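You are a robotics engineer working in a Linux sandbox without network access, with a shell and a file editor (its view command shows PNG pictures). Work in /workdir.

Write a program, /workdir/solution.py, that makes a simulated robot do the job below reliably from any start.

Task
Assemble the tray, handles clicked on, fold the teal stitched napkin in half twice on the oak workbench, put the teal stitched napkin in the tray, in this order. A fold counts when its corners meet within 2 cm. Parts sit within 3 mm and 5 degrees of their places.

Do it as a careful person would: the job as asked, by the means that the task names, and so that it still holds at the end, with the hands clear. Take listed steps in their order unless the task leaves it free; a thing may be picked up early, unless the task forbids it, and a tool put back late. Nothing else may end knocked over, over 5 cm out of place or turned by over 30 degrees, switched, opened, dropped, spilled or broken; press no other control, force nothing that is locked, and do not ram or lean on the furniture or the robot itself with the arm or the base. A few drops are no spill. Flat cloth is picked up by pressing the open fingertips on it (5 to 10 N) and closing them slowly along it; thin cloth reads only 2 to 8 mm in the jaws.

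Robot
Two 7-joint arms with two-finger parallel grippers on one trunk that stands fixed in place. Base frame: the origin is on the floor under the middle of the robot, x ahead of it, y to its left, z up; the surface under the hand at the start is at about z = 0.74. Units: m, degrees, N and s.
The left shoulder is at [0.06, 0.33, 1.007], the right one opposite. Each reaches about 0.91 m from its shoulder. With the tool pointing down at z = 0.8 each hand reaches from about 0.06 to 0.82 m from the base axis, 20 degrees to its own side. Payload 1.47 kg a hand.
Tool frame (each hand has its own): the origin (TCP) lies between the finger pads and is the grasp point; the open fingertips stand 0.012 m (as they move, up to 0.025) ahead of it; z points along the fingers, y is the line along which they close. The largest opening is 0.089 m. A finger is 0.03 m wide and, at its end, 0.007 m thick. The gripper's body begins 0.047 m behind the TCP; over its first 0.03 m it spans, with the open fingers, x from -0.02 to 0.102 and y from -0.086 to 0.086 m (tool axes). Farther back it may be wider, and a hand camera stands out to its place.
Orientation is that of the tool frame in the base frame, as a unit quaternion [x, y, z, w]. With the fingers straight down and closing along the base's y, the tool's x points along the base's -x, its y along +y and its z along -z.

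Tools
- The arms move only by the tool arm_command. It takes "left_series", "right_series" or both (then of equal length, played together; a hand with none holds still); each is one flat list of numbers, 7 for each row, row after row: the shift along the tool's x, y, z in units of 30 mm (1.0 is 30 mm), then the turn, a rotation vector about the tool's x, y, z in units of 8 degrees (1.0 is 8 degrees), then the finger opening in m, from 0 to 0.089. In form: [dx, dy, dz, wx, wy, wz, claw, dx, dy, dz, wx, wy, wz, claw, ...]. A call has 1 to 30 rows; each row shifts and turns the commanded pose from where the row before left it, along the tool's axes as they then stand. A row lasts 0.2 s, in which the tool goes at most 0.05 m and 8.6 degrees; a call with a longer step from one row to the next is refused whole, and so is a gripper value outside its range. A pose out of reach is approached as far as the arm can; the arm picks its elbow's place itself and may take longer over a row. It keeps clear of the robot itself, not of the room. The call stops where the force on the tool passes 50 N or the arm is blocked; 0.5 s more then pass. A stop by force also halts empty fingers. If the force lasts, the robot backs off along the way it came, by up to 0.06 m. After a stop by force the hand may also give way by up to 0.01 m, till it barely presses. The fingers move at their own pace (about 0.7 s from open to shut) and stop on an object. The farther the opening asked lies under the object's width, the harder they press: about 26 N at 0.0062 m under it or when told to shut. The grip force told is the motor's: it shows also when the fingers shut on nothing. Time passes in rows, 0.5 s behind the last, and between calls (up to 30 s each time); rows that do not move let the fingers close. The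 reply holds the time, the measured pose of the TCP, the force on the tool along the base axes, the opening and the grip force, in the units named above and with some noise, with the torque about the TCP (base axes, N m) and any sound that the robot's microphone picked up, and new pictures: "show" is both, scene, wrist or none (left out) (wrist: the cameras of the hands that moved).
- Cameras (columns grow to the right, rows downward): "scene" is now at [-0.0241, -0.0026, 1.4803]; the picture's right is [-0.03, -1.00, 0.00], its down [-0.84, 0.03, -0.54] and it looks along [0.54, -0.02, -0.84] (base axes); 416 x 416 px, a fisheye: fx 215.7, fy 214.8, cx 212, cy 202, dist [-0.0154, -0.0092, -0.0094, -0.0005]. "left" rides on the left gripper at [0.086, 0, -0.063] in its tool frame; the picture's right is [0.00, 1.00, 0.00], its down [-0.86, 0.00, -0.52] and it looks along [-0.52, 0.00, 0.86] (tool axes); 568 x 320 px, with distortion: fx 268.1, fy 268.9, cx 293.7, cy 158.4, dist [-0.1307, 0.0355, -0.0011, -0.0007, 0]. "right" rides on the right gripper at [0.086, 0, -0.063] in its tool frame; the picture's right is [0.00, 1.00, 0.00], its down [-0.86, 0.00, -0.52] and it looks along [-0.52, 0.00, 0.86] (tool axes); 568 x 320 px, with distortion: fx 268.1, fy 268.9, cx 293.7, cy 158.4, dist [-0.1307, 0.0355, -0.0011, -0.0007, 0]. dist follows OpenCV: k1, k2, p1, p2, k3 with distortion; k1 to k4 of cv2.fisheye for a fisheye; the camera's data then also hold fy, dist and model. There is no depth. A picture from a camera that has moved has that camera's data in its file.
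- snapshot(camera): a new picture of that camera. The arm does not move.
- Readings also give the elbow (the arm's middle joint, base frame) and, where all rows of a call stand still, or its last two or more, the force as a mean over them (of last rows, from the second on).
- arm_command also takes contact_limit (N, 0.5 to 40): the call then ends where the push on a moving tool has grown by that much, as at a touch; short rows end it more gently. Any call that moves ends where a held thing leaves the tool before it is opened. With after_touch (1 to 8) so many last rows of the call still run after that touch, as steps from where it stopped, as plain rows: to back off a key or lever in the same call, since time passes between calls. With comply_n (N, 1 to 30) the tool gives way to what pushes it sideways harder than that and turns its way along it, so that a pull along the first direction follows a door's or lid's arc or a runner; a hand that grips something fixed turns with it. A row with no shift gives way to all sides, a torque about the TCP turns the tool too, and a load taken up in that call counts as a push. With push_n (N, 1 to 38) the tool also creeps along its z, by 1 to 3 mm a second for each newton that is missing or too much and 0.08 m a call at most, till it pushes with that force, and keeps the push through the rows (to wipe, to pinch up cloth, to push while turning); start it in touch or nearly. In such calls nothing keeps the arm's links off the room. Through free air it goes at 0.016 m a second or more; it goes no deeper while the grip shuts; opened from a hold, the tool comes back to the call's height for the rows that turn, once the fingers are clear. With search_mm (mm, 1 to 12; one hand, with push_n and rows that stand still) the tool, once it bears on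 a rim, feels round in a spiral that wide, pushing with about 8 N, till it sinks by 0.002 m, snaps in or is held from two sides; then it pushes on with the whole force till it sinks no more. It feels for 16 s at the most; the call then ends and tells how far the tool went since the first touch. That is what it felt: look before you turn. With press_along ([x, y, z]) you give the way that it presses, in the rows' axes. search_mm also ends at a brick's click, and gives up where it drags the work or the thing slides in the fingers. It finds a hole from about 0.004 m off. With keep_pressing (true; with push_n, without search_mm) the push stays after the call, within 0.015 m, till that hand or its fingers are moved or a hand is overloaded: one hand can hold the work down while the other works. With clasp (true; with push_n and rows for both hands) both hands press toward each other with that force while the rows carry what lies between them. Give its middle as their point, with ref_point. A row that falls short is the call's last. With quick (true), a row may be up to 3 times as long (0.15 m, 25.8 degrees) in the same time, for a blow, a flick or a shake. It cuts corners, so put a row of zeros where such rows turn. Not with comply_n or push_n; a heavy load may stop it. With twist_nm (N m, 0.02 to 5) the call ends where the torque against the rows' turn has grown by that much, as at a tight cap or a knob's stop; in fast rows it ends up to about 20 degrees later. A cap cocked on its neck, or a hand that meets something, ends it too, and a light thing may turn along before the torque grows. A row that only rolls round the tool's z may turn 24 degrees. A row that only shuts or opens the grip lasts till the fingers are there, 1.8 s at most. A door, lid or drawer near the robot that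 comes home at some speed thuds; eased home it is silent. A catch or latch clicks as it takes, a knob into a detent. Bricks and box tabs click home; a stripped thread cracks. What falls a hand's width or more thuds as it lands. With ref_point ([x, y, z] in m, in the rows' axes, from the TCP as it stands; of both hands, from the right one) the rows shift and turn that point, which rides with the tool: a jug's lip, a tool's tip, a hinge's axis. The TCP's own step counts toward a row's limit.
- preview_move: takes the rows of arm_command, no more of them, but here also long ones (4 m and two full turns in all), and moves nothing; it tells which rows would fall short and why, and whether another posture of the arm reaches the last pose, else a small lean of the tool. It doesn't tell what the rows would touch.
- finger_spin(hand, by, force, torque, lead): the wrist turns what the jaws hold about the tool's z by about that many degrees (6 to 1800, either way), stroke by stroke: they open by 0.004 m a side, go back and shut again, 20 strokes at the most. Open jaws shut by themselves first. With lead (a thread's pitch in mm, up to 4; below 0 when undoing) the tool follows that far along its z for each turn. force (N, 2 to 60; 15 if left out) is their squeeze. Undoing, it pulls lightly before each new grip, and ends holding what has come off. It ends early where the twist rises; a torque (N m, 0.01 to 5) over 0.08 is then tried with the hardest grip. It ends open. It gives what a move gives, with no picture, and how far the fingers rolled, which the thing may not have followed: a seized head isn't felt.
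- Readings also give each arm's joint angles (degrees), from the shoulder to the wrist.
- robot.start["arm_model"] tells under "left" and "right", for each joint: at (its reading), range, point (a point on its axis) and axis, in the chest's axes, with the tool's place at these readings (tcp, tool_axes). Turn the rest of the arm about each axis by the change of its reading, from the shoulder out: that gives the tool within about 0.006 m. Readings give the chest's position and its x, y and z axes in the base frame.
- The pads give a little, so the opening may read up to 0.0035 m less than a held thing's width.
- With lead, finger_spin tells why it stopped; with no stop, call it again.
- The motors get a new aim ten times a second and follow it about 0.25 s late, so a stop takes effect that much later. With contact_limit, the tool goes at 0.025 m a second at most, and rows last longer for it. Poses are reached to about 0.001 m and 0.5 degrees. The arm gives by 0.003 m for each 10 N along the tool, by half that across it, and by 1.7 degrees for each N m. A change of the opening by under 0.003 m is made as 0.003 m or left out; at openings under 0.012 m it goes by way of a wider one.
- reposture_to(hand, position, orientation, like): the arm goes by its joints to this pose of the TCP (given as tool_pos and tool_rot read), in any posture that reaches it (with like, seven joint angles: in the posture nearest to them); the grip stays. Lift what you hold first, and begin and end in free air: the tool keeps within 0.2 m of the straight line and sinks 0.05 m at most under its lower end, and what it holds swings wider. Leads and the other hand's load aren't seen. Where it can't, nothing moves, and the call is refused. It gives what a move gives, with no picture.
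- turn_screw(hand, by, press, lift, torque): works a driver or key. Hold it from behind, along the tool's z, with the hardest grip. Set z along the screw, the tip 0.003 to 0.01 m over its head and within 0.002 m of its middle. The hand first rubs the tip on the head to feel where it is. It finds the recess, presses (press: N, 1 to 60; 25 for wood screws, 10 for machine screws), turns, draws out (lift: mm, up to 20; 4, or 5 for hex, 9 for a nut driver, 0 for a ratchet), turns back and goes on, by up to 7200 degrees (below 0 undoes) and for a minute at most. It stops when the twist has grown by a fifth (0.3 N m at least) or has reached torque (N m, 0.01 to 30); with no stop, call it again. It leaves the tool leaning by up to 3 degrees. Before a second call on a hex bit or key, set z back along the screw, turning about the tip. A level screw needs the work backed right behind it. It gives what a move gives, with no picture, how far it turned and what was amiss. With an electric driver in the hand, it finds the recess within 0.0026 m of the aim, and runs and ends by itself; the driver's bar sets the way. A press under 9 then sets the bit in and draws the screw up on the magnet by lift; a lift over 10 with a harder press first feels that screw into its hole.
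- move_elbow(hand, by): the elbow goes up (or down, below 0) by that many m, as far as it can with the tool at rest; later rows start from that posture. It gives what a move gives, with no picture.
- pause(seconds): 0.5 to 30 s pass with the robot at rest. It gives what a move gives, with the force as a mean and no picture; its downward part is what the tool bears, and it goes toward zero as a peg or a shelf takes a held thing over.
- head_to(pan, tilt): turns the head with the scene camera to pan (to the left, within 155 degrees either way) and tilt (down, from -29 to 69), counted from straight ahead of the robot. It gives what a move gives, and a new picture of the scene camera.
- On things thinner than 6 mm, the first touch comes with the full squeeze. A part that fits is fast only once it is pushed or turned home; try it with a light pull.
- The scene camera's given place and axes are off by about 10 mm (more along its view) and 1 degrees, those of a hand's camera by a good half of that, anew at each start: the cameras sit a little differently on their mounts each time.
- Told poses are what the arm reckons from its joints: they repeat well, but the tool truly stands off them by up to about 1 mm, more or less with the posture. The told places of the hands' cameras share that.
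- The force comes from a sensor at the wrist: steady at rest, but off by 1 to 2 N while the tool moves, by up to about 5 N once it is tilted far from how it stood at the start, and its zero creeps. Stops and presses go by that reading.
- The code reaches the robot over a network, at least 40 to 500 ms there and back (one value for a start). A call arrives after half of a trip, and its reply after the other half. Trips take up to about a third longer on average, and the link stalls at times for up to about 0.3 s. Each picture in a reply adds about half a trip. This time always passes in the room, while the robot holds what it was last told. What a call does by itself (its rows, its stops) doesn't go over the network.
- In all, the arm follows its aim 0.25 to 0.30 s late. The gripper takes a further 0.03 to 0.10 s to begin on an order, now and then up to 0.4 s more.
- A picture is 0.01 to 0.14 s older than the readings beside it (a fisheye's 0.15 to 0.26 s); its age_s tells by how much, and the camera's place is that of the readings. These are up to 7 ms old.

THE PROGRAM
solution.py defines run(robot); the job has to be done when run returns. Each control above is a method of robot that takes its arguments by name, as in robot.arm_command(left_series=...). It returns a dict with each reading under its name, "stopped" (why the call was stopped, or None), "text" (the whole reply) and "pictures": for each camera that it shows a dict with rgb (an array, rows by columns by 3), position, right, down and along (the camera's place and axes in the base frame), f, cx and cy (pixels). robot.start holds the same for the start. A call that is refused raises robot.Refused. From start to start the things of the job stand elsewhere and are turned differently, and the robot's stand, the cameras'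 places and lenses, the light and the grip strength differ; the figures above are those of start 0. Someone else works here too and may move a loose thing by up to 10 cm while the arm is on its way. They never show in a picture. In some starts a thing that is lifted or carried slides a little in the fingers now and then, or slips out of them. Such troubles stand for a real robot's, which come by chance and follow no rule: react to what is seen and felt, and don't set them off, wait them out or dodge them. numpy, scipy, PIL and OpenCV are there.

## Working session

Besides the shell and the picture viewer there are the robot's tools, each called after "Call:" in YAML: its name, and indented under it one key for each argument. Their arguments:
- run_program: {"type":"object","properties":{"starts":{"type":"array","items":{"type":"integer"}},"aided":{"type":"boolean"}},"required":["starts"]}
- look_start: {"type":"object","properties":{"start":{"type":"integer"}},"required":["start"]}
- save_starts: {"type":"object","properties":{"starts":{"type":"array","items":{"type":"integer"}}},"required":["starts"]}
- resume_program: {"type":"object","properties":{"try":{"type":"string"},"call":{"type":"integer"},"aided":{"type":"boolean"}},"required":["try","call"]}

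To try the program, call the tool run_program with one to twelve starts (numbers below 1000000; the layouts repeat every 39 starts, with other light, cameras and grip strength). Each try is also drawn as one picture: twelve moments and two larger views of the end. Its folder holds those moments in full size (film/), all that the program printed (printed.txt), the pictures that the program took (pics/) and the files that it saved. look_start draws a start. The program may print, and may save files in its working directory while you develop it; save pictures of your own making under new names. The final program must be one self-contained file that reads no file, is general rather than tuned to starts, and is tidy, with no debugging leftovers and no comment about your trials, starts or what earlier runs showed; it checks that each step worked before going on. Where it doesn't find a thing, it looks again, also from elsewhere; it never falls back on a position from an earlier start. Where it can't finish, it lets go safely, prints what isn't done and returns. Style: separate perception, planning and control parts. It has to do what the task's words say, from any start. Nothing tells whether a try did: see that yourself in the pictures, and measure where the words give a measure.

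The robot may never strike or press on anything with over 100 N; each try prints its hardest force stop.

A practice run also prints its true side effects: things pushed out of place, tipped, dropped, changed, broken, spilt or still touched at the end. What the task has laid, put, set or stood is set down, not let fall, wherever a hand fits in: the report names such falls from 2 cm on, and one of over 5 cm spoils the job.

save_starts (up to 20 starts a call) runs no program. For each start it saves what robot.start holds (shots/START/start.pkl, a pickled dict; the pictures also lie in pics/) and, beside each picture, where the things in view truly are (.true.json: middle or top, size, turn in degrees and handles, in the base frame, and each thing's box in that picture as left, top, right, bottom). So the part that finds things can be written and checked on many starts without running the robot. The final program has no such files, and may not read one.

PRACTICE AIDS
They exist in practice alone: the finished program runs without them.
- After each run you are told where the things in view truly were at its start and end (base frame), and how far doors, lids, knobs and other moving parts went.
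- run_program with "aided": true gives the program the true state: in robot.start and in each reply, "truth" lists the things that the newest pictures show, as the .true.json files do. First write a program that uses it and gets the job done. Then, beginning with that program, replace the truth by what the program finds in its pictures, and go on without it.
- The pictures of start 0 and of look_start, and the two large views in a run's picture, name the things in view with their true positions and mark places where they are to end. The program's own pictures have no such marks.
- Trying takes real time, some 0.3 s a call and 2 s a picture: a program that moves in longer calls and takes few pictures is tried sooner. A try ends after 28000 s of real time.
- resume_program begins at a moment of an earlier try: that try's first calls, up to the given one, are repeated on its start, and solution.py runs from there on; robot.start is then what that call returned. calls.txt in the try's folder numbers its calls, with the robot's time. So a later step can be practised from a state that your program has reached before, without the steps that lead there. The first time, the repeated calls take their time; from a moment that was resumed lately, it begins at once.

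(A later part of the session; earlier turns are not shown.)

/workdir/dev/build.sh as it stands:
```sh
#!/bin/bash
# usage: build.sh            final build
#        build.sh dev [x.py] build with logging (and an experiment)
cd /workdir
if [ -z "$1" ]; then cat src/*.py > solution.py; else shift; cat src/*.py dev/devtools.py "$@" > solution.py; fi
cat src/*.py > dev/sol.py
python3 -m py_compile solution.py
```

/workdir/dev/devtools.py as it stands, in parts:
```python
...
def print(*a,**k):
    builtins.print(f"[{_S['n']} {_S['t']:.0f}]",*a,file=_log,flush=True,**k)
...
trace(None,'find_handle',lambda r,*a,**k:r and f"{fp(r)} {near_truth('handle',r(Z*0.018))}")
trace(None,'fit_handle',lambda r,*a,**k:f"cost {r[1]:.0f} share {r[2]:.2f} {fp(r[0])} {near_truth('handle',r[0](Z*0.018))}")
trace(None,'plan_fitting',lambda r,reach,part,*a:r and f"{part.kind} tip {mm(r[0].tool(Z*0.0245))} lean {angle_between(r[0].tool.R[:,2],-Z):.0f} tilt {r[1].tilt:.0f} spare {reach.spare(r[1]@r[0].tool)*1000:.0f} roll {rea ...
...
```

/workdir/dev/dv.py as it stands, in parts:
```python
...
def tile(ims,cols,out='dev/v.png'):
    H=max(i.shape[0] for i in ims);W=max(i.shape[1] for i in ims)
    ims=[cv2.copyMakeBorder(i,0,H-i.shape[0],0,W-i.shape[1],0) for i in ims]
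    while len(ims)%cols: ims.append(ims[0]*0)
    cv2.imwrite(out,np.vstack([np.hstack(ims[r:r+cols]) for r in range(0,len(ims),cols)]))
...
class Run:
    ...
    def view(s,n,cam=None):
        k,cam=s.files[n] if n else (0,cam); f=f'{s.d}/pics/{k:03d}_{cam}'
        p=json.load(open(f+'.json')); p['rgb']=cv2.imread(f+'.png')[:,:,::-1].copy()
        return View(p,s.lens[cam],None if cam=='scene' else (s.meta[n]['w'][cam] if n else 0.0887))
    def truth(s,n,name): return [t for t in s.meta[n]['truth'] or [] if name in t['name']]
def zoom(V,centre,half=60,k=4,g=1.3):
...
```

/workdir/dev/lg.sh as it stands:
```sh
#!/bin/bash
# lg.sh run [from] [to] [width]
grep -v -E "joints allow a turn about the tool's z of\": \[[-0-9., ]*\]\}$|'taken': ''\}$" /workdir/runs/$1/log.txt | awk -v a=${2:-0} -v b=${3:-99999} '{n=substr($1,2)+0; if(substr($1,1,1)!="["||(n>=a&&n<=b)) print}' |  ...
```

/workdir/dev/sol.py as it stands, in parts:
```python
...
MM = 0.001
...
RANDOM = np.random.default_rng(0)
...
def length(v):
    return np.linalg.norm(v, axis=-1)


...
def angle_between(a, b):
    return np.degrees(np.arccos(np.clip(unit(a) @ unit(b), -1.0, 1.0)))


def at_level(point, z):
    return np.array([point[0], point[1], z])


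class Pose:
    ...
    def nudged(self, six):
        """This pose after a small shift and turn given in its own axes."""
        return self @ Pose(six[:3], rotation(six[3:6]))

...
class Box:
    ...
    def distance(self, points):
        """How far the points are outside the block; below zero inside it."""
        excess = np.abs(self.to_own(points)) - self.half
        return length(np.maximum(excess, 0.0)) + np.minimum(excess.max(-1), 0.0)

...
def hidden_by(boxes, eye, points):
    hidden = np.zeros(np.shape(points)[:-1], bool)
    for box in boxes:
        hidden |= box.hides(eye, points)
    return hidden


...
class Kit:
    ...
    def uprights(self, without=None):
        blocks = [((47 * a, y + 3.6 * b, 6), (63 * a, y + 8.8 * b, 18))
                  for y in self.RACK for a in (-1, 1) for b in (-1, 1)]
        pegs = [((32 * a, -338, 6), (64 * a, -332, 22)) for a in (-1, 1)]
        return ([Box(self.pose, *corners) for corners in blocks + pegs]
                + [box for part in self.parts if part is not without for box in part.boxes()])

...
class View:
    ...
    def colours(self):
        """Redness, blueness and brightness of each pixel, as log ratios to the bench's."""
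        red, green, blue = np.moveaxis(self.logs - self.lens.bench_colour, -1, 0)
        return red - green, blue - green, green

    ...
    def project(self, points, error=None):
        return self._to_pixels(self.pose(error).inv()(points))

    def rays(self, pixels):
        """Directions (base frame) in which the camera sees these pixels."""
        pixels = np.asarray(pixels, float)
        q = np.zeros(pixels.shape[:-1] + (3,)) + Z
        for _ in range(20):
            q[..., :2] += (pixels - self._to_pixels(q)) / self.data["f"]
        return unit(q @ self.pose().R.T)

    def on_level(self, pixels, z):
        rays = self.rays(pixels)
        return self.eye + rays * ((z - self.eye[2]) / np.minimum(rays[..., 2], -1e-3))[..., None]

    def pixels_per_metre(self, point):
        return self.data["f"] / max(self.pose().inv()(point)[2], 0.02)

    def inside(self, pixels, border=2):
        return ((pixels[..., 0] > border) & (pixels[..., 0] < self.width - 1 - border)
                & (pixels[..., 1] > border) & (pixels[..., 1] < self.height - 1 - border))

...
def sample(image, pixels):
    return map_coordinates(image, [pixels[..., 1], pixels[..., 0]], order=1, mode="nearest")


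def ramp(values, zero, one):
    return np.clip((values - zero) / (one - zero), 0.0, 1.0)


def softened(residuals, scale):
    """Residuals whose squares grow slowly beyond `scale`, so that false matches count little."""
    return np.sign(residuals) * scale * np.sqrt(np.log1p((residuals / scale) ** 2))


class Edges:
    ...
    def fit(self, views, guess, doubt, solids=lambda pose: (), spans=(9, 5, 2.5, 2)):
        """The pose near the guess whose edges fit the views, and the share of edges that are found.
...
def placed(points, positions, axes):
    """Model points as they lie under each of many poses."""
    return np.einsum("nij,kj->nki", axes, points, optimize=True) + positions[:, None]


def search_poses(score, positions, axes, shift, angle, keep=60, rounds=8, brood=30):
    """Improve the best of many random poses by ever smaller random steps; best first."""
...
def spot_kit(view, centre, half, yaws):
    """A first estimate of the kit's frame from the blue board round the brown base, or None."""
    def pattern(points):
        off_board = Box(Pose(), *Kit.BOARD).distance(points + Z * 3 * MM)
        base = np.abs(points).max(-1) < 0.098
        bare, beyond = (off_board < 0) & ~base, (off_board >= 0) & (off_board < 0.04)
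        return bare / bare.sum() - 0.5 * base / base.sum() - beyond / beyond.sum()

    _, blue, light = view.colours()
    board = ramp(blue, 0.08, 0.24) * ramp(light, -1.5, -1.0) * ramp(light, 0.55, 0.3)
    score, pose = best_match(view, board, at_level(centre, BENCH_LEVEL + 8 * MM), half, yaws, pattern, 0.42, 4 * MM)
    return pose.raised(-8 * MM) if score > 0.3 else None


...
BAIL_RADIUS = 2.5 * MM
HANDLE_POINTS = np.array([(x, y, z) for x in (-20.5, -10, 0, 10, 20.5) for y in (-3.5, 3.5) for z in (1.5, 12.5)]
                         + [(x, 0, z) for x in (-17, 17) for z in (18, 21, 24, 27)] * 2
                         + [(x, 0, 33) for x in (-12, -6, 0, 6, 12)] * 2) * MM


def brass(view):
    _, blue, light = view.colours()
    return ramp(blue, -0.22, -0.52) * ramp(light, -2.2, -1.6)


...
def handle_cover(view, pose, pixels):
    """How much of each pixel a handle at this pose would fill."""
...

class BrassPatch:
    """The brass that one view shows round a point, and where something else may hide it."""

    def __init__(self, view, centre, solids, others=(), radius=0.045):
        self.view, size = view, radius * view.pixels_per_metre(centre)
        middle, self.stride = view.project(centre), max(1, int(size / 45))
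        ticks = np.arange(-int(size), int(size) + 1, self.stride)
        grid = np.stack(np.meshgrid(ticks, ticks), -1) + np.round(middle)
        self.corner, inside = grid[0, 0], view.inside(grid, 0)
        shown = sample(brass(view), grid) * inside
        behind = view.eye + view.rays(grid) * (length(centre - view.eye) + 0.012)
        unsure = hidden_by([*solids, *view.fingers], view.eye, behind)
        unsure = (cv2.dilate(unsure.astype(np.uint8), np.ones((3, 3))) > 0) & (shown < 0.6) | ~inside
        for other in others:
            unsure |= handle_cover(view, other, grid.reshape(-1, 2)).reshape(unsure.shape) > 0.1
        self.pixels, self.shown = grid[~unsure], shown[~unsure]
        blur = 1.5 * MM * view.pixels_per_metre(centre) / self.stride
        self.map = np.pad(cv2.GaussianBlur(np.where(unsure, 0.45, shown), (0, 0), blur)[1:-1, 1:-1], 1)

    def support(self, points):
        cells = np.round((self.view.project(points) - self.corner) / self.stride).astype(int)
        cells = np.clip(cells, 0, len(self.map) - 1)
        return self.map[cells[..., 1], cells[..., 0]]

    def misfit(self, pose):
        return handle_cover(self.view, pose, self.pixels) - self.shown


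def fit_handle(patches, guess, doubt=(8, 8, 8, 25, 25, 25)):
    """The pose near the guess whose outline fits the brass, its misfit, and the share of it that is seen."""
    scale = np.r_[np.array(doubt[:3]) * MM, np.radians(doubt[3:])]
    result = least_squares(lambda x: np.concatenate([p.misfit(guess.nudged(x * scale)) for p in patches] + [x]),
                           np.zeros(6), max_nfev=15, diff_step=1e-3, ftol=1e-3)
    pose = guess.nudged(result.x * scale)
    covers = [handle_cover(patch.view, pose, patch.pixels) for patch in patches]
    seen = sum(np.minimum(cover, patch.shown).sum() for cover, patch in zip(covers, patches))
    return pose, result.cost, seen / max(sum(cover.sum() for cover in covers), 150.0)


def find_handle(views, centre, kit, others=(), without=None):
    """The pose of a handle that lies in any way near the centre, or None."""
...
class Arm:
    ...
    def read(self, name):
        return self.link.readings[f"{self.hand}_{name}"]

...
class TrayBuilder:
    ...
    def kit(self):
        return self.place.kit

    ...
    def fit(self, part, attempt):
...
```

View /workdir/dev/v.png

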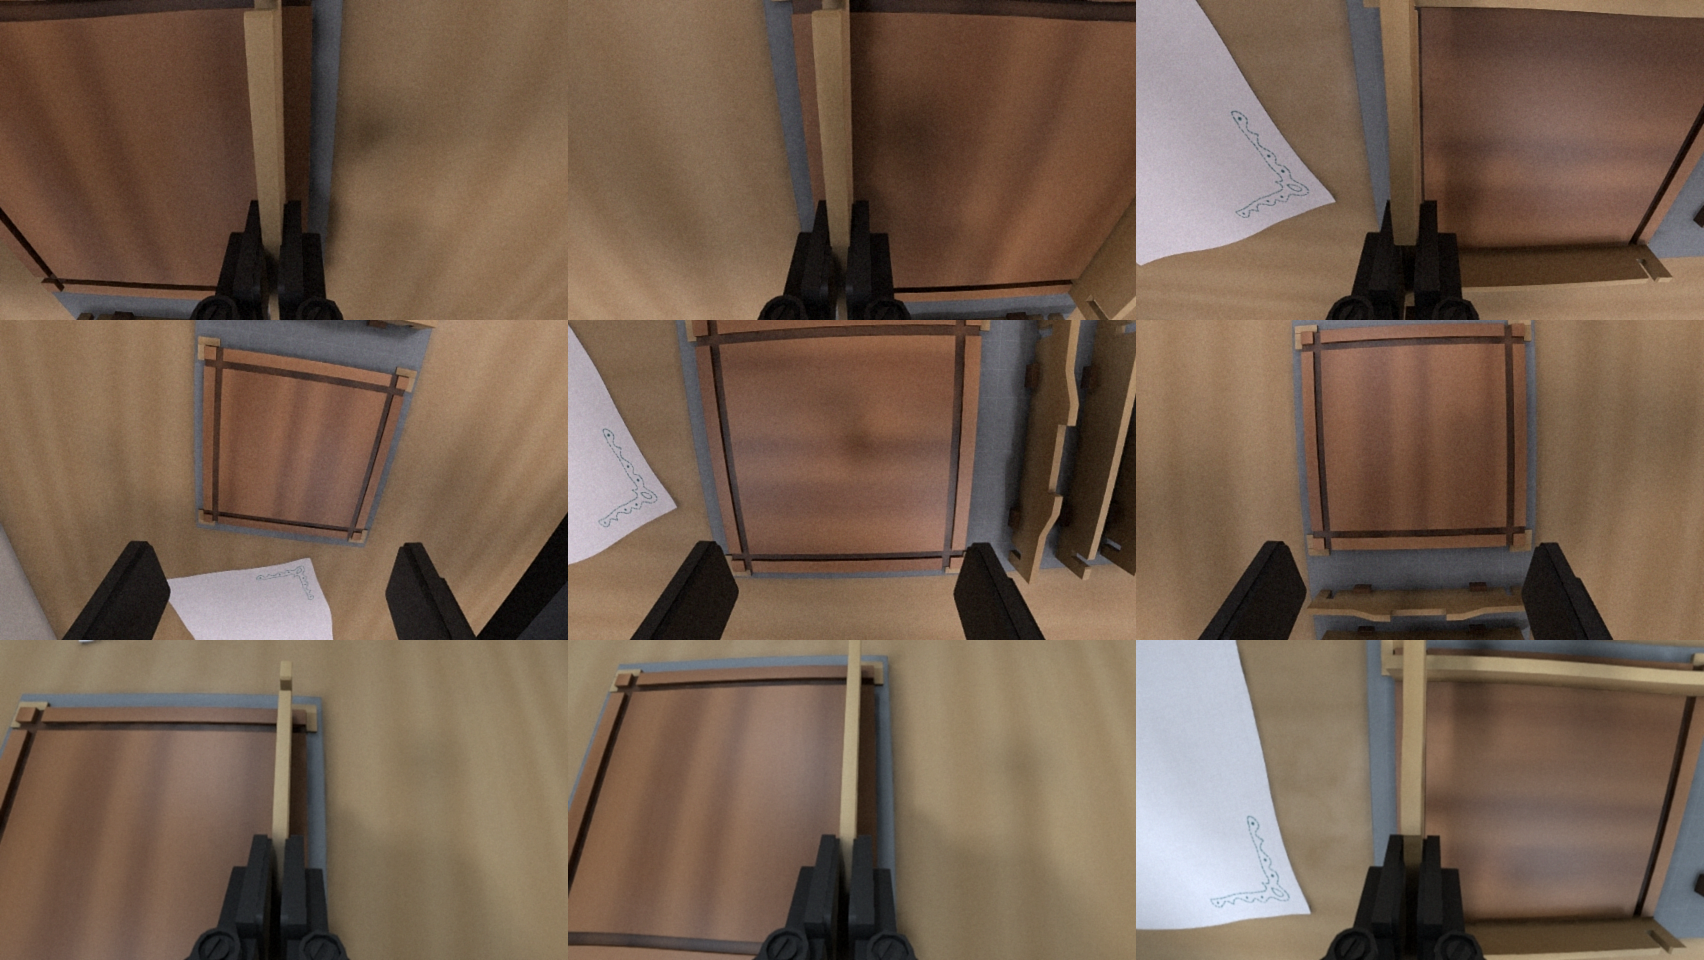

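```bash
cd /workdir; grep -E "^\[(42|43|44|62|63|82|83) " runs/034_start26/log.txt | sed 's/, /,/g; s/"right joints allow[^]]*]//' | cut -c1-420; grep -l "left the tool\|slipped" runs/*/log.txt runs/*/printed.txt runs/*/calls.txt 2>/dev/null; grep -h "Trying" runs/034*/log.txt | cut -d' ' -f3- | cut -c1-70| sort | uniq -c; python3 -c "
import cv2; print(cv2.__version__, hasattr(cv2,'createLineSegmentDetector'))"; dev/lg.sh 034_start1 77 100 150 | grep -v fit_handle
```

```text
[42 105]   . arm_c  r[768.8,7.1,795.7] F[0.8,0.9,0.8] w6.0 J[-5,91,74,38,-32,57,-76] 
[42 105] ODD {}
[42 105] > push_home [-0.2,0.2,7.7]
[43 106]   . arm_c {'contact_limit': 5} r[769.4,6.9,794.7] F[0.4,0.8,2.2] w6.0 J[-4,91,74,37,-31,57,-77] stopped in row 4 (right hand): the force on the tool changed by as much as was asked; the 
[43 106] ODD {,'stopped in row 4 (right hand)': "the force on the tool changed by as much as was asked; the commanded pose now lies on the row's line,as far along as the tool got"}
[44 124]   . arm_c {'push_n': 10,'search_mm': 4} r[769.2,5.6,790.8] F[-2.2,2.0,9.1] w6.0 J[0,92,73,30,-28,61,-80] 
[44 124] ODD {'right hand out of reach,approached as far as the arm can': 'row 4 (row 4: the arm is stretched; short by 0.0 m and 0.0 degrees)',,'the right tool went since the first touch': [-0.0003,-0.0009,-0.0035]}
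[44 124] Trying again: the arm fell short of a pose.
[62 156]   . arm_c {'contact_limit': 5} r[770.0,-11.3,790.8] F[0.4,0.4,1.5] w6.0 J[5,76,30,40,12,56,-87] stopped in row 4 (right hand): the force on the tool changed by as much as was asked; the 
[62 156] ODD {,'stopped in row 4 (right hand)': "the force on the tool changed by as much as was asked; the commanded pose now lies on the row's line,as far along as the tool got"}
[63 174]   . arm_c {'push_n': 10,'search_mm': 4} r[770.7,-9.7,786.8] F[-5.2,4.2,9.2] w6.0 J[8,84,30,25,11,63,-85] 
[63 174] ODD {'right hand out of reach,approached as far as the arm can': 'row 4 (row 4: the arm is stretched; short by 0.0 m and 0.0 degrees)',,'the right tool went since the first touch': [0.0008,0.0019,-0.0035]}
[63 174] Trying again: the arm fell short of a pose.
[82 206]   . arm_c {'contact_limit': 5} r[771.8,-33.8,788.2] F[0.5,0.3,2.1] w6.0 J[2,83,35,31,15,63,-91] stopped in row 4 (right hand): the force on the tool changed by as much as was asked; the 
[82 206] ODD {,'stopped in row 4 (right hand)': "the force on the tool changed by as much as was asked; the commanded pose now lies on the row's line,as far along as the tool got"}
[83 208]   . arm_c {'push_n': 10} r[772.1,-33.8,787.8] F[-1.0,0.2,9.3] w6.0 J[3,84,35,28,15,64,-90] 
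[83 208] ODD {}
[83 208] < push_home True off [0.6,0.3,0.2] (0.0s)
runs/009_start0/log.txt
runs/011_start0/log.txt
runs/014_start100/log.txt
runs/020_start12/log.txt
runs/021_start2/log.txt
      6 Trying again: a notched side did not go home.
      2 Trying again: a notched side did not stay in its place.
     20 Trying again: a notched side is not in sight.
      1 Trying again: stopped in row 3 (right hand): the force on the tool pas
      2 Trying again: the arm fell short of a pose.
      3 Trying again: the fingers missed a handle.
4.12.0 True
[77 192] < find_handle [647.2,-128.6,761.6] yaw -129.0 tilt 106.6 err [0.6,1.0,-1.6] true yaw -129.0 tilt 97 (5.5s)
[77 192] < plan_loose_grasp True w 44.0 op 64.0 tip [0.0,-0.3,12.3] z [ 0.   -0.96  0.29] roll -60 (0.4s)
[77 192] < plan_spot [410.0,-60.0,739.5] (0.0s)
[78 202] . r[641.0,-117.9,815.9] F[0.1,-0.1,0.1] w63.5 J[6,43,20,83,-18,61,70] 
[79 204] . r[640.0,-118.1,816.0] F[0.2,-0.1,0.3] w63.5 J[6,42,20,83,-18,61,70] 
[80 205] . r[640.9,-118.2,816.2] F[0.1,0.0,0.3] w63.5 J[6,43,20,83,-18,61,70] 
[81 207] .{'contact_limit': 6} r[639.8,-120.2,780.9] F[-0.4,-0.2,0.6] w63.5 J[6,45,19,84,-19,57,70] 
[82 209] . r[639.8,-120.1,781.1] F[-0.2,0.1,0.7] w44.4 J[6,45,19,84,-19,57,70] 
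[83 213] . r[410.4,-68.0,821.5] F[-0.2,-0.3,-0.6] w44.1 J[-42,16,65,145,75,32,43] 
[84 217] . l[410.0,55.4,846.8] F[-0.1,-0.6,0.0] w29.6 J[-30,11,48,144,84,48,-55] 
[85 218] . l[410.2,15.4,845.5] F[-0.3,-0.4,0.1] w29.6 J[-26,15,52,141,88,41,-56] 
[88 220] . l[410.6,-4.2,837.4] F[-0.1,-0.4,-0.1] w29.6 J[-22,18,52,139,90,35,-55] 
[89 222] .{'contact_limit': 6} l[410.8,-36.7,814.8] F[-0.1,-0.4,0.0] w29.6 J[-15,26,51,134,94,28,-60] 
[90 224] . l[410.5,-36.7,814.7] F[-0.7,-0.5,0.1] w10.4 J[-15,26,51,134,94,28,-60] 
[91 225] . r[410.0,-67.6,821.2] F[0.0,-0.3,0.0] w64.1 J[-42,16,65,145,74,31,43] 
[92 226] . r[409.4,-228.1,900.3] F[0.3,-0.6,0.3] w64.1 J[-61,-13,50,145,61,73,42] 
[93 229] . l[410.4,-61.0,780.7] F[-0.1,-0.4,0.1] w9.6 J[47,26,2,116,-1,38,48] 
[94 232] .{'contact_limit': 3} l[410.3,-59.8,771.8] F[0.1,-0.6,0.4] w9.6 J[47,27,1,116,-1,37,49] stopped in row 8 (left hand): the force on the tool c
[94 232] ODD {"left joints allow a turn about the tool's z of": [260.0,-160.0],'stopped in row 8 (left hand)': "the force on the tool changed by as mu
[95 233] . l[410.3,-59.7,771.8] F[0.0,-0.2,0.3] w29.9 J[47,27,1,116,-1,37,49] 
[96 234] . l[410.6,-59.9,826.3] F[0.1,-0.4,-0.1] w29.9 J[46,20,2,115,-1,44,49] 
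[97 238] . l[482.2,518.7,980.4] F[0.1,-0.3,0.1] w29.9 J[9,-2,-33,117,-1,65,-23] 
[98 244] . r[547.0,-185.5,895.9] F[-0.6,-0.6,0.6] w64.1 J[-78,-32,98,129,20,34,7] 
[100 245] . r[546.5,-185.7,940.7] F[-0.1,-0.7,0.8] w64.1 J[-71,-30,88,126,17,41,7] 
```

```bash
cd /workdir; python3 - <<'E'
def sub(f,a,b,cnt=1):
    s=open(f).read(); assert s.count(a)>=1,(f,a[:60]); open(f,'w').write(s.replace(a,b,cnt))
f='src/30_find.py'
sub(f,'''HANDLE_POINTS = np.array([(x, y, z) for x in (-20.5, -10, 0, 10, 20.5) for y in (-3.5, 3.5) for z in (1.5, 12.5)]
                         + [(x, 0, z) for x in (-17, 17) for z in (18, 21, 24, 27)] * 2
                         + [(x, 0, 33) for x in (-12, -6, 0, 6, 12)] * 2) * MM
''','''HANDLE_POINTS = np.array([(x, y, z) for x in (-20, -10, 0, 10, 20) for y, z in ((-3, 2.5), (3, 2.5), (0, 12))]
                         + [(x, 0, z) for x in (-17, 17) for z in (18, 23, 28)]
                         + [(x, 0, 33) for x in (-12, -6, 0, 6, 12)]) * MM
''')
s=open(f).read()
a=s.index('class BrassPatch:'); 
s=s[:a]+'''class BrassPatch:
    """The brass that one view shows round a point, and where something else may hide it."""

    def __init__(self, view, centre, solids, others=(), radius=0.045):
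        self.view, self.scale = view, view.pixels_per_metre(centre)
        self.stride = max(1, round(MM * self.scale))
        ticks = np.arange(-int(radius * self.scale), int(radius * self.scale) + 1, self.stride)
        grid = np.stack(np.meshgrid(ticks, ticks), -1) + np.round(view.project(centre))
        self.corner, inside = grid[0, 0], view.inside(grid, 0)
        shown = sample(brass(view), grid) * inside
        behind = view.eye + view.rays(grid) * (length(centre - view.eye) + 0.012)
        unsure = hidden_by([*solids, *view.fingers], view.eye, behind) | (sample(view.colours()[2], grid) < -1.5)
        unsure = grown(unsure, 1) & (shown < 0.6) | ~inside
        for other in others:
            unsure |= handle_cover(view, other, grid.reshape(-1, 2)).reshape(unsure.shape) > 0.1
        lit = (shown > 0.6) & ~unsure
        near = grown(lit, 5) & ~unsure
        self.lit, self.pixels, self.shown = grid[lit], grid[near], shown[near]
        self.samples = self.lit[::max(1, len(self.lit) // 24)]
        self.map = np.pad(cv2.GaussianBlur(np.where(unsure, 0.45, shown), (0, 0), 1.3)[1:-1, 1:-1], 1)

    def agreement(self, points):
        """For each set of model points: how well it lies on the brass, and how much of the brass it explains."""
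        pixels = (self.view.project(points) - self.corner).astype(np.float32)
        cells = np.clip(np.round(pixels / self.stride).astype(int), 0, len(self.map) - 1)
        samples = (self.samples - self.corner).astype(np.float32)
        squares = ((pixels ** 2).sum(-1)[..., None] - 2 * pixels @ samples.T).min(1) + (samples ** 2).sum(1)
        explained = ramp(np.sqrt(np.abs(squares)) / self.scale, 9 * MM, 3.5 * MM).sum(1) / max(len(samples), 1)
        return self.map[cells[..., 1], cells[..., 0]].mean(1) + explained

    def misfit(self, pose):
        return handle_cover(self.view, pose, self.pixels) - self.shown


def fit_handle(patches, guess, doubt=(8, 8, 8, 25, 25, 25)):
    """The pose near the guess whose outline fits the brass, and the share of the outline that is filled."""
    scale = np.r_[np.array(doubt[:3]) * MM, np.radians(doubt[3:])]
    x = least_squares(lambda x: np.concatenate([patch.misfit(guess.nudged(x * scale)) for patch in patches] + [x]),
                      np.zeros(6), max_nfev=15, ftol=1e-3).x
    pose = guess.nudged(x * scale)
    cover = np.concatenate([handle_cover(patch.view, pose, patch.pixels) for patch in patches])
    shown = np.concatenate([patch.shown for patch in patches])
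    return pose, np.minimum(cover, shown).sum() / max(cover.sum(), 100.0), np.sum((cover - shown) ** 2)


def find_handle(views, centre, kit, others=(), without=None):
    """The pose of a handle that lies in any way near the centre, or None."""
    solids = [box for box in kit.uprights(without) if not any(box.distance(o.p) < 0.03 for o in others)]
    patches = [BrassPatch(view, centre, solids, others) for view in views]
    richest = max(patches, key=lambda patch: len(patch.lit))
    if len(richest.lit) < 40:
        return None
    count = 20000
    axes = Rotation.random(count, random_state=RANDOM).as_matrix()
    seen = richest.view.on_level(RANDOM.choice(richest.lit, count), centre[2] + RANDOM.uniform(-0.012, 0.018, count))
    positions = seen - np.einsum("nij,nj->ni", axes, RANDOM.choice(HANDLE_POINTS, count))

    def score(positions, axes):
        points = placed(HANDLE_POINTS, positions, axes)
        sunk = np.maximum(kit.level - points[..., 2].min(1), 0.0)
        return sum(patch.agreement(points) for patch in patches) / len(patches) - 30 * sunk

    choices = []
    for pose in search_poses(score, positions, axes, 3 * MM, 12.0):
        if len(choices) < 4 and all(angle_between(pose.R[:, 2], other.R[:, 2]) > 25
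                                    or abs(pose.R[:, 0] @ other.R[:, 0]) < 0.9 for other in choices):
            choices.append(pose)
    pose, share, _ = min((fit_handle(patches, choice) for choice in choices), key=lambda fit: fit[2])
    return pose if share > 0.75 else None
'''
open(f,'w').write(s)
sub('src/20_camera.py','''def softened(''','''def grown(mask, pixels):
    return cv2.dilate(mask.astype(np.uint8), np.ones((2 * pixels + 1,) * 2)) > 0


def softened(''')
sub('dev/devtools.py','''f"cost {r[1]:.0f} share {r[2]:.2f} {fp''','''f"cost {r[2]:.0f} share {r[1]:.2f} {fp''')
E
dev/build.sh dev; cat > dev/t_h.py <<'E'
from dv import *
import sol
fh=sol.fit_handle
def w(*a,**k):
    t=time.time(); r=fh(*a,**k)
    if '-v' in sys.argv: print('    ',round(r[1],2),round(r[2]),round(r[0].yaw),round(r[0].tilt),round(time.time()-t,2))
    return r
sol.fit_handle=w
for run in [a for a in sys.argv[1:] if a[0]!='-']:
    r=Run(run); ns=[int(l.split()[0][1:]) for l in open(r.d+'/log.txt') if '< find_handle' in l]
    for n in ns:
        pics=[k for k,c in r.pics if k<=n][-2:]; V=[r.view(k) for k in pics]
        T=min(r.truth(n,'handle'),key=lambda t:length(V[1].project(np.array(t['centre']))-[284,120]))
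        c=np.array(T['centre']); near=at_level(c,0.748)+RANDOM.normal(size=3)*[.004,.004,0]
        t=time.time(); p=sol.find_handle(V,near,r.kit)
        print(run,n,p and ((p(Z*0.018)-c)*1000,round((p.yaw-T['yaw']+90)%180-90,1),round(p.tilt,1)),T['tilt'],round(time.time()-t,1))
E
python3 dev/t_h.py 034_start2 034_start26 034_start1 -v
```

```text
     0.82 127 37 98 0.11
     0.82 127 -143 98 0.17
     0.84 428 41 108 0.17
     0.88 356 -146 17 0.09
034_start2 24 (array([ 0.25,  0.69, -1.94]), np.float64(1.6), np.float64(98.2)) 97 0.9
     0.81 162 -97 97 0.08
     0.9 349 88 14 0.21
     0.75 412 -96 30 0.06
     0.66 643 164 88 0.16
034_start2 28 (array([ 0.6 ,  0.49, -2.84]), np.float64(-1.0), np.float64(96.9)) 97 0.9
     0.87 96 180 98 0.1
     0.83 361 1 32 0.1
     0.77 583 -52 106 0.12
     0.65 709 79 82 0.19
034_start26 24 (array([-0.36,  0.38, -1.32]), np.float64(-0.4), np.float64(98.5)) 97 0.8
     0.82 130 -2 98 0.08
     0.82 130 -1 98 0.16
     0.8 382 -4 13 0.11
     0.67 635 93 93 0.11
034_start26 28 (array([-0.14, -0.28, -1.  ]), np.float64(-2.4), np.float64(98.0)) 97 0.8
     0.72 460 -124 99 0.1
     0.72 460 58 94 0.27
     0.71 453 -126 104 0.21
     0.66 950 154 80 0.31
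034_start1 26 None 97 1.2
     0.75 321 46 98 0.17
     0.76 317 47 97 0.18
     0.89 575 -135 18 0.16
     0.89 622 -134 101 0.29
034_start1 32 (array([ 0.58,  1.34, -2.67]), np.float64(-0.1), np.float64(97.4)) 97 1.2
     0.74 179 57 100 0.13
     0.75 179 -123 99 0.15
     0.65 442 -25 79 0.12
     0.57 594 -18 100 0.14
034_start1 43 None 97 0.8
     0.71 210 56 104 0.13
     0.71 212 -124 100 0.2
     0.64 439 -20 75 0.21
     0.71 452 -134 127 0.14
034_start1 56 None 97 1.0
     0.7 223 54 99 0.13
     0.7 223 -125 98 0.2
     0.61 444 -22 72 0.2
     0.58 512 145 77 0.21
034_start1 67 None 97 1.1
     0.83 280 -129 99 0.1
     0.77 903 -27 73 0.17
     0.83 280 -129 99 0.27
     0.72 1054 154 96 0.28
034_start1 69 (array([-0.94,  0.65, -4.23]), np.float64(-0.5), np.float64(98.6)) 97 1.1
     0.7 460 51 105 0.1
     0.7 478 -126 99 0.27
     0.7 466 52 104 0.26
     0.66 915 -35 81 0.1
034_start1 77 None 97 1.0
```

```bash
cd /workdir; cat > dev/t_m.py <<'E'
from dv import *
r=Run('034_start1'); ims=[]
for n in(26,32,43,69):
    pics=[k for k,c in r.pics if k<=n][-2:]
    for k in pics:
        V=r.view(k); T=min(r.truth(n,'handle'),key=lambda t:length(r.view(pics[1]).project(np.array(t['centre']))-[284,120])); c=np.array(T['centre'])
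        im,d=zoom(V,c,50,3); ims.append(im)
        V.rgb=np.repeat(brass(V)[...,None],3,2)*196; ims.append(zoom(V,c,50,3)[0])
tile(ims,4)
E
python3 dev/t_m.py && echo ok
```

```text
ok
```

View /workdir/dev/v.png

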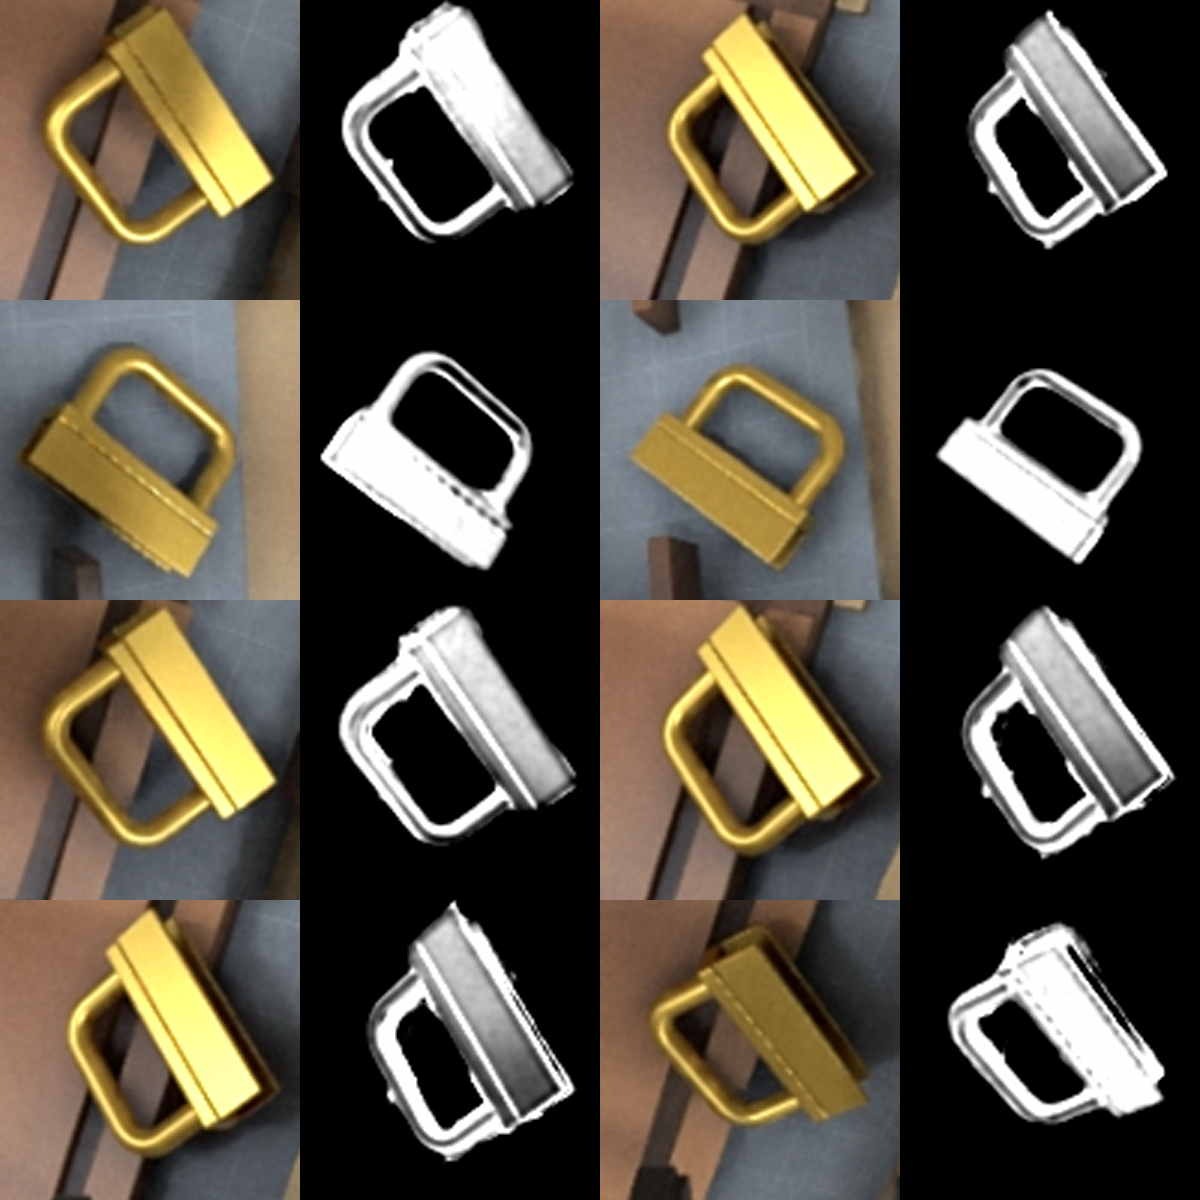

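```bash
cd /workdir; cat > dev/t_m.py <<'E'
from dv import *
ims=[]
def brass2(V):
    _,blue,light=V.colours(); g=np.exp(light); y=g*(1-np.exp(blue))
    return y/(0.5+0.35*g)
for run,ks in (('034_start1',(26,43,69)),('034_start2',(24,28)),('034_start26',(24,28))):
  r=Run(run)
  for k in ks:
        V=r.view(k); T=min(r.truth(k,'handle'),key=lambda t:length(V.project(np.array(t['centre']))-[284,120])); c=np.array(T['centre'])
        b=brass2(V); im=cv2.applyColorMap(np.clip(b*400,0,255).astype(np.uint8),cv2.COLORMAP_JET)
        V.rgb=im[:,:,::-1].astype(np.float32); ims.append(zoom(V,c,75,2,1)[0])
bar=cv2.applyColorMap(np.tile(np.linspace(0,255,300).astype(np.uint8),(300,1)),cv2.COLORMAP_JET)
for v in np.arange(0,0.64,0.1): cv2.putText(bar,f'{v:.1f}',(int(v*400/255*300),150),0,0.4,(0,0,0),1)
tile(ims+[bar],4)
E
python3 dev/t_m.py && echo ok
```

```text
ok
```

View /workdir/dev/v.png

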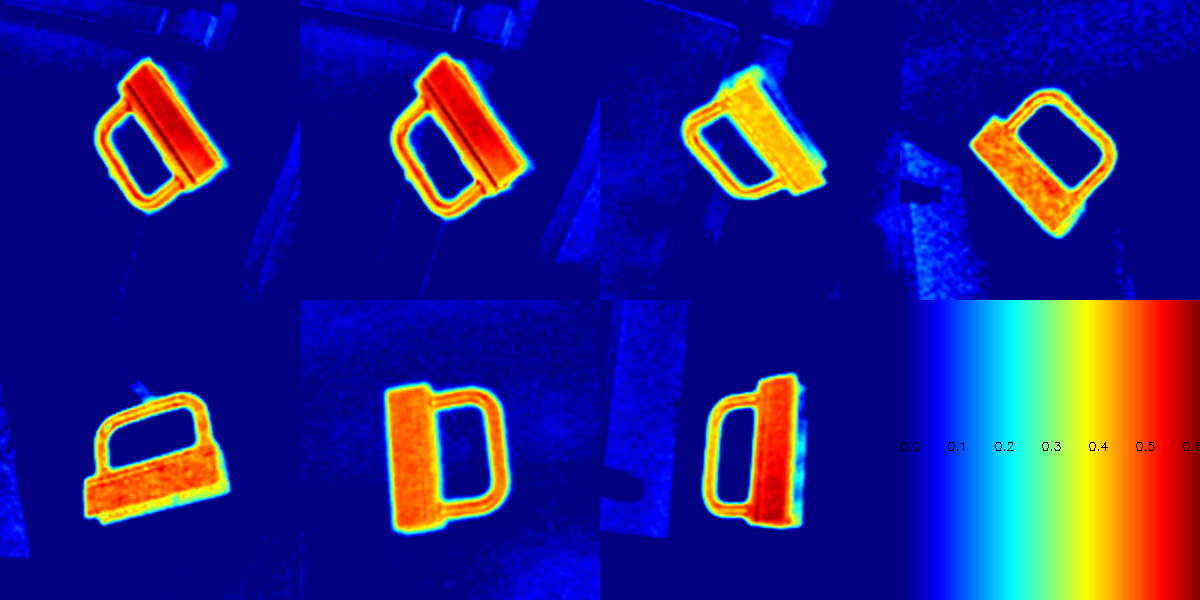

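```bash
cd /workdir; python3 - <<'E'
def sub(f,a,b,cnt=1):
    s=open(f).read(); assert s.count(a)>=1,(f,a[:60]); open(f,'w').write(s.replace(a,b,cnt))
f='src/30_find.py'
sub(f,'''    _, blue, light = view.colours()
    return ramp(blue, -0.22, -0.52) * ramp(light, -2.2, -1.6)
''','''    """How yellow each pixel is, from 0 (no more than wood) to 1."""
    _, blue, light = view.colours()
    return ramp((1 - np.exp(blue)) / (0.35 + 0.5 * np.exp(-light)), 0.12, 0.30)
''')
E
dev/build.sh dev; python3 dev/t_h.py 034_start2 034_start26 034_start1 -v | awk '/^034/{print b, $0; b=""; next} {if(b=="")b=$1" "$2}'; cat dev/t_kit.py; grep -n "spot_handles" -r dev/*.py | grep -v sol.py
```

```text
0.89 84 034_start2 24 (array([ 0.13,  0.54, -0.85]), np.float64(0.9), np.float64(100.6)) 97 0.8
0.88 116 034_start2 28 (array([ 0.2 ,  0.4 , -1.48]), np.float64(-1.0), np.float64(101.1)) 97 0.9
0.93 70 034_start26 24 (array([-0.45,  0.36, -0.39]), np.float64(-0.7), np.float64(99.2)) 97 0.8
0.9 82 034_start26 28 (array([-0.09, -0.2 , -0.26]), np.float64(-2.3), np.float64(98.7)) 97 0.8
0.94 129 034_start1 26 (array([ 1.22,  1.58, -0.06]), np.float64(-0.6), np.float64(103.7)) 97 0.8
0.87 179 034_start1 32 (array([ 0.39,  1.1 , -1.63]), np.float64(-0.2), np.float64(98.2)) 97 1.0
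0.95 56 034_start1 43 (array([ 0.95,  1.05, -0.24]), np.float64(0.5), np.float64(103.3)) 97 0.7
0.94 59 034_start1 56 (array([ 0.86,  1.21, -0.19]), np.float64(0.4), np.float64(103.4)) 97 0.7
0.95 54 034_start1 67 (array([ 0.38,  0.8 , -0.65]), np.float64(0.3), np.float64(102.6)) 97 0.8
0.93 135 034_start1 69 (array([ 0.1 ,  0.91, -1.55]), np.float64(0.0), np.float64(99.1)) 97 1.0
0.94 133 034_start1 77 (array([ 0.44,  1.16, -0.19]), np.float64(-0.3), np.float64(103.1)) 97 1.0
from dv import *
for s in list(range(41))+[42,81]:
    d=ld(f'shots/{s}/start.pkl'); T=np.array(things(s,'tray')[0]['top']); t0=time.time()
    V=View(d['pictures']['scene'],Lens()); K=spot_kit(V,np.array([0.68,-0.05,0]),0.3,np.arange(-180,180,4.)); t1=time.time()
    W=View(d['pictures']['right'],Lens(),0.089); sp=spot_handles(W,0.75); H=[t['centre'] for t in things(s,'brass handle')]
    print(s,None if K is None else ((K.p-T)[:2]*1000).round(),K and round(K.yaw),end=" | ")
dev/t_kit.py:5:    W=View(d['pictures']['right'],Lens(),0.089); sp=spot_handles(W,0.75); H=[t['centre'] for t in things(s,'brass handle')]
```

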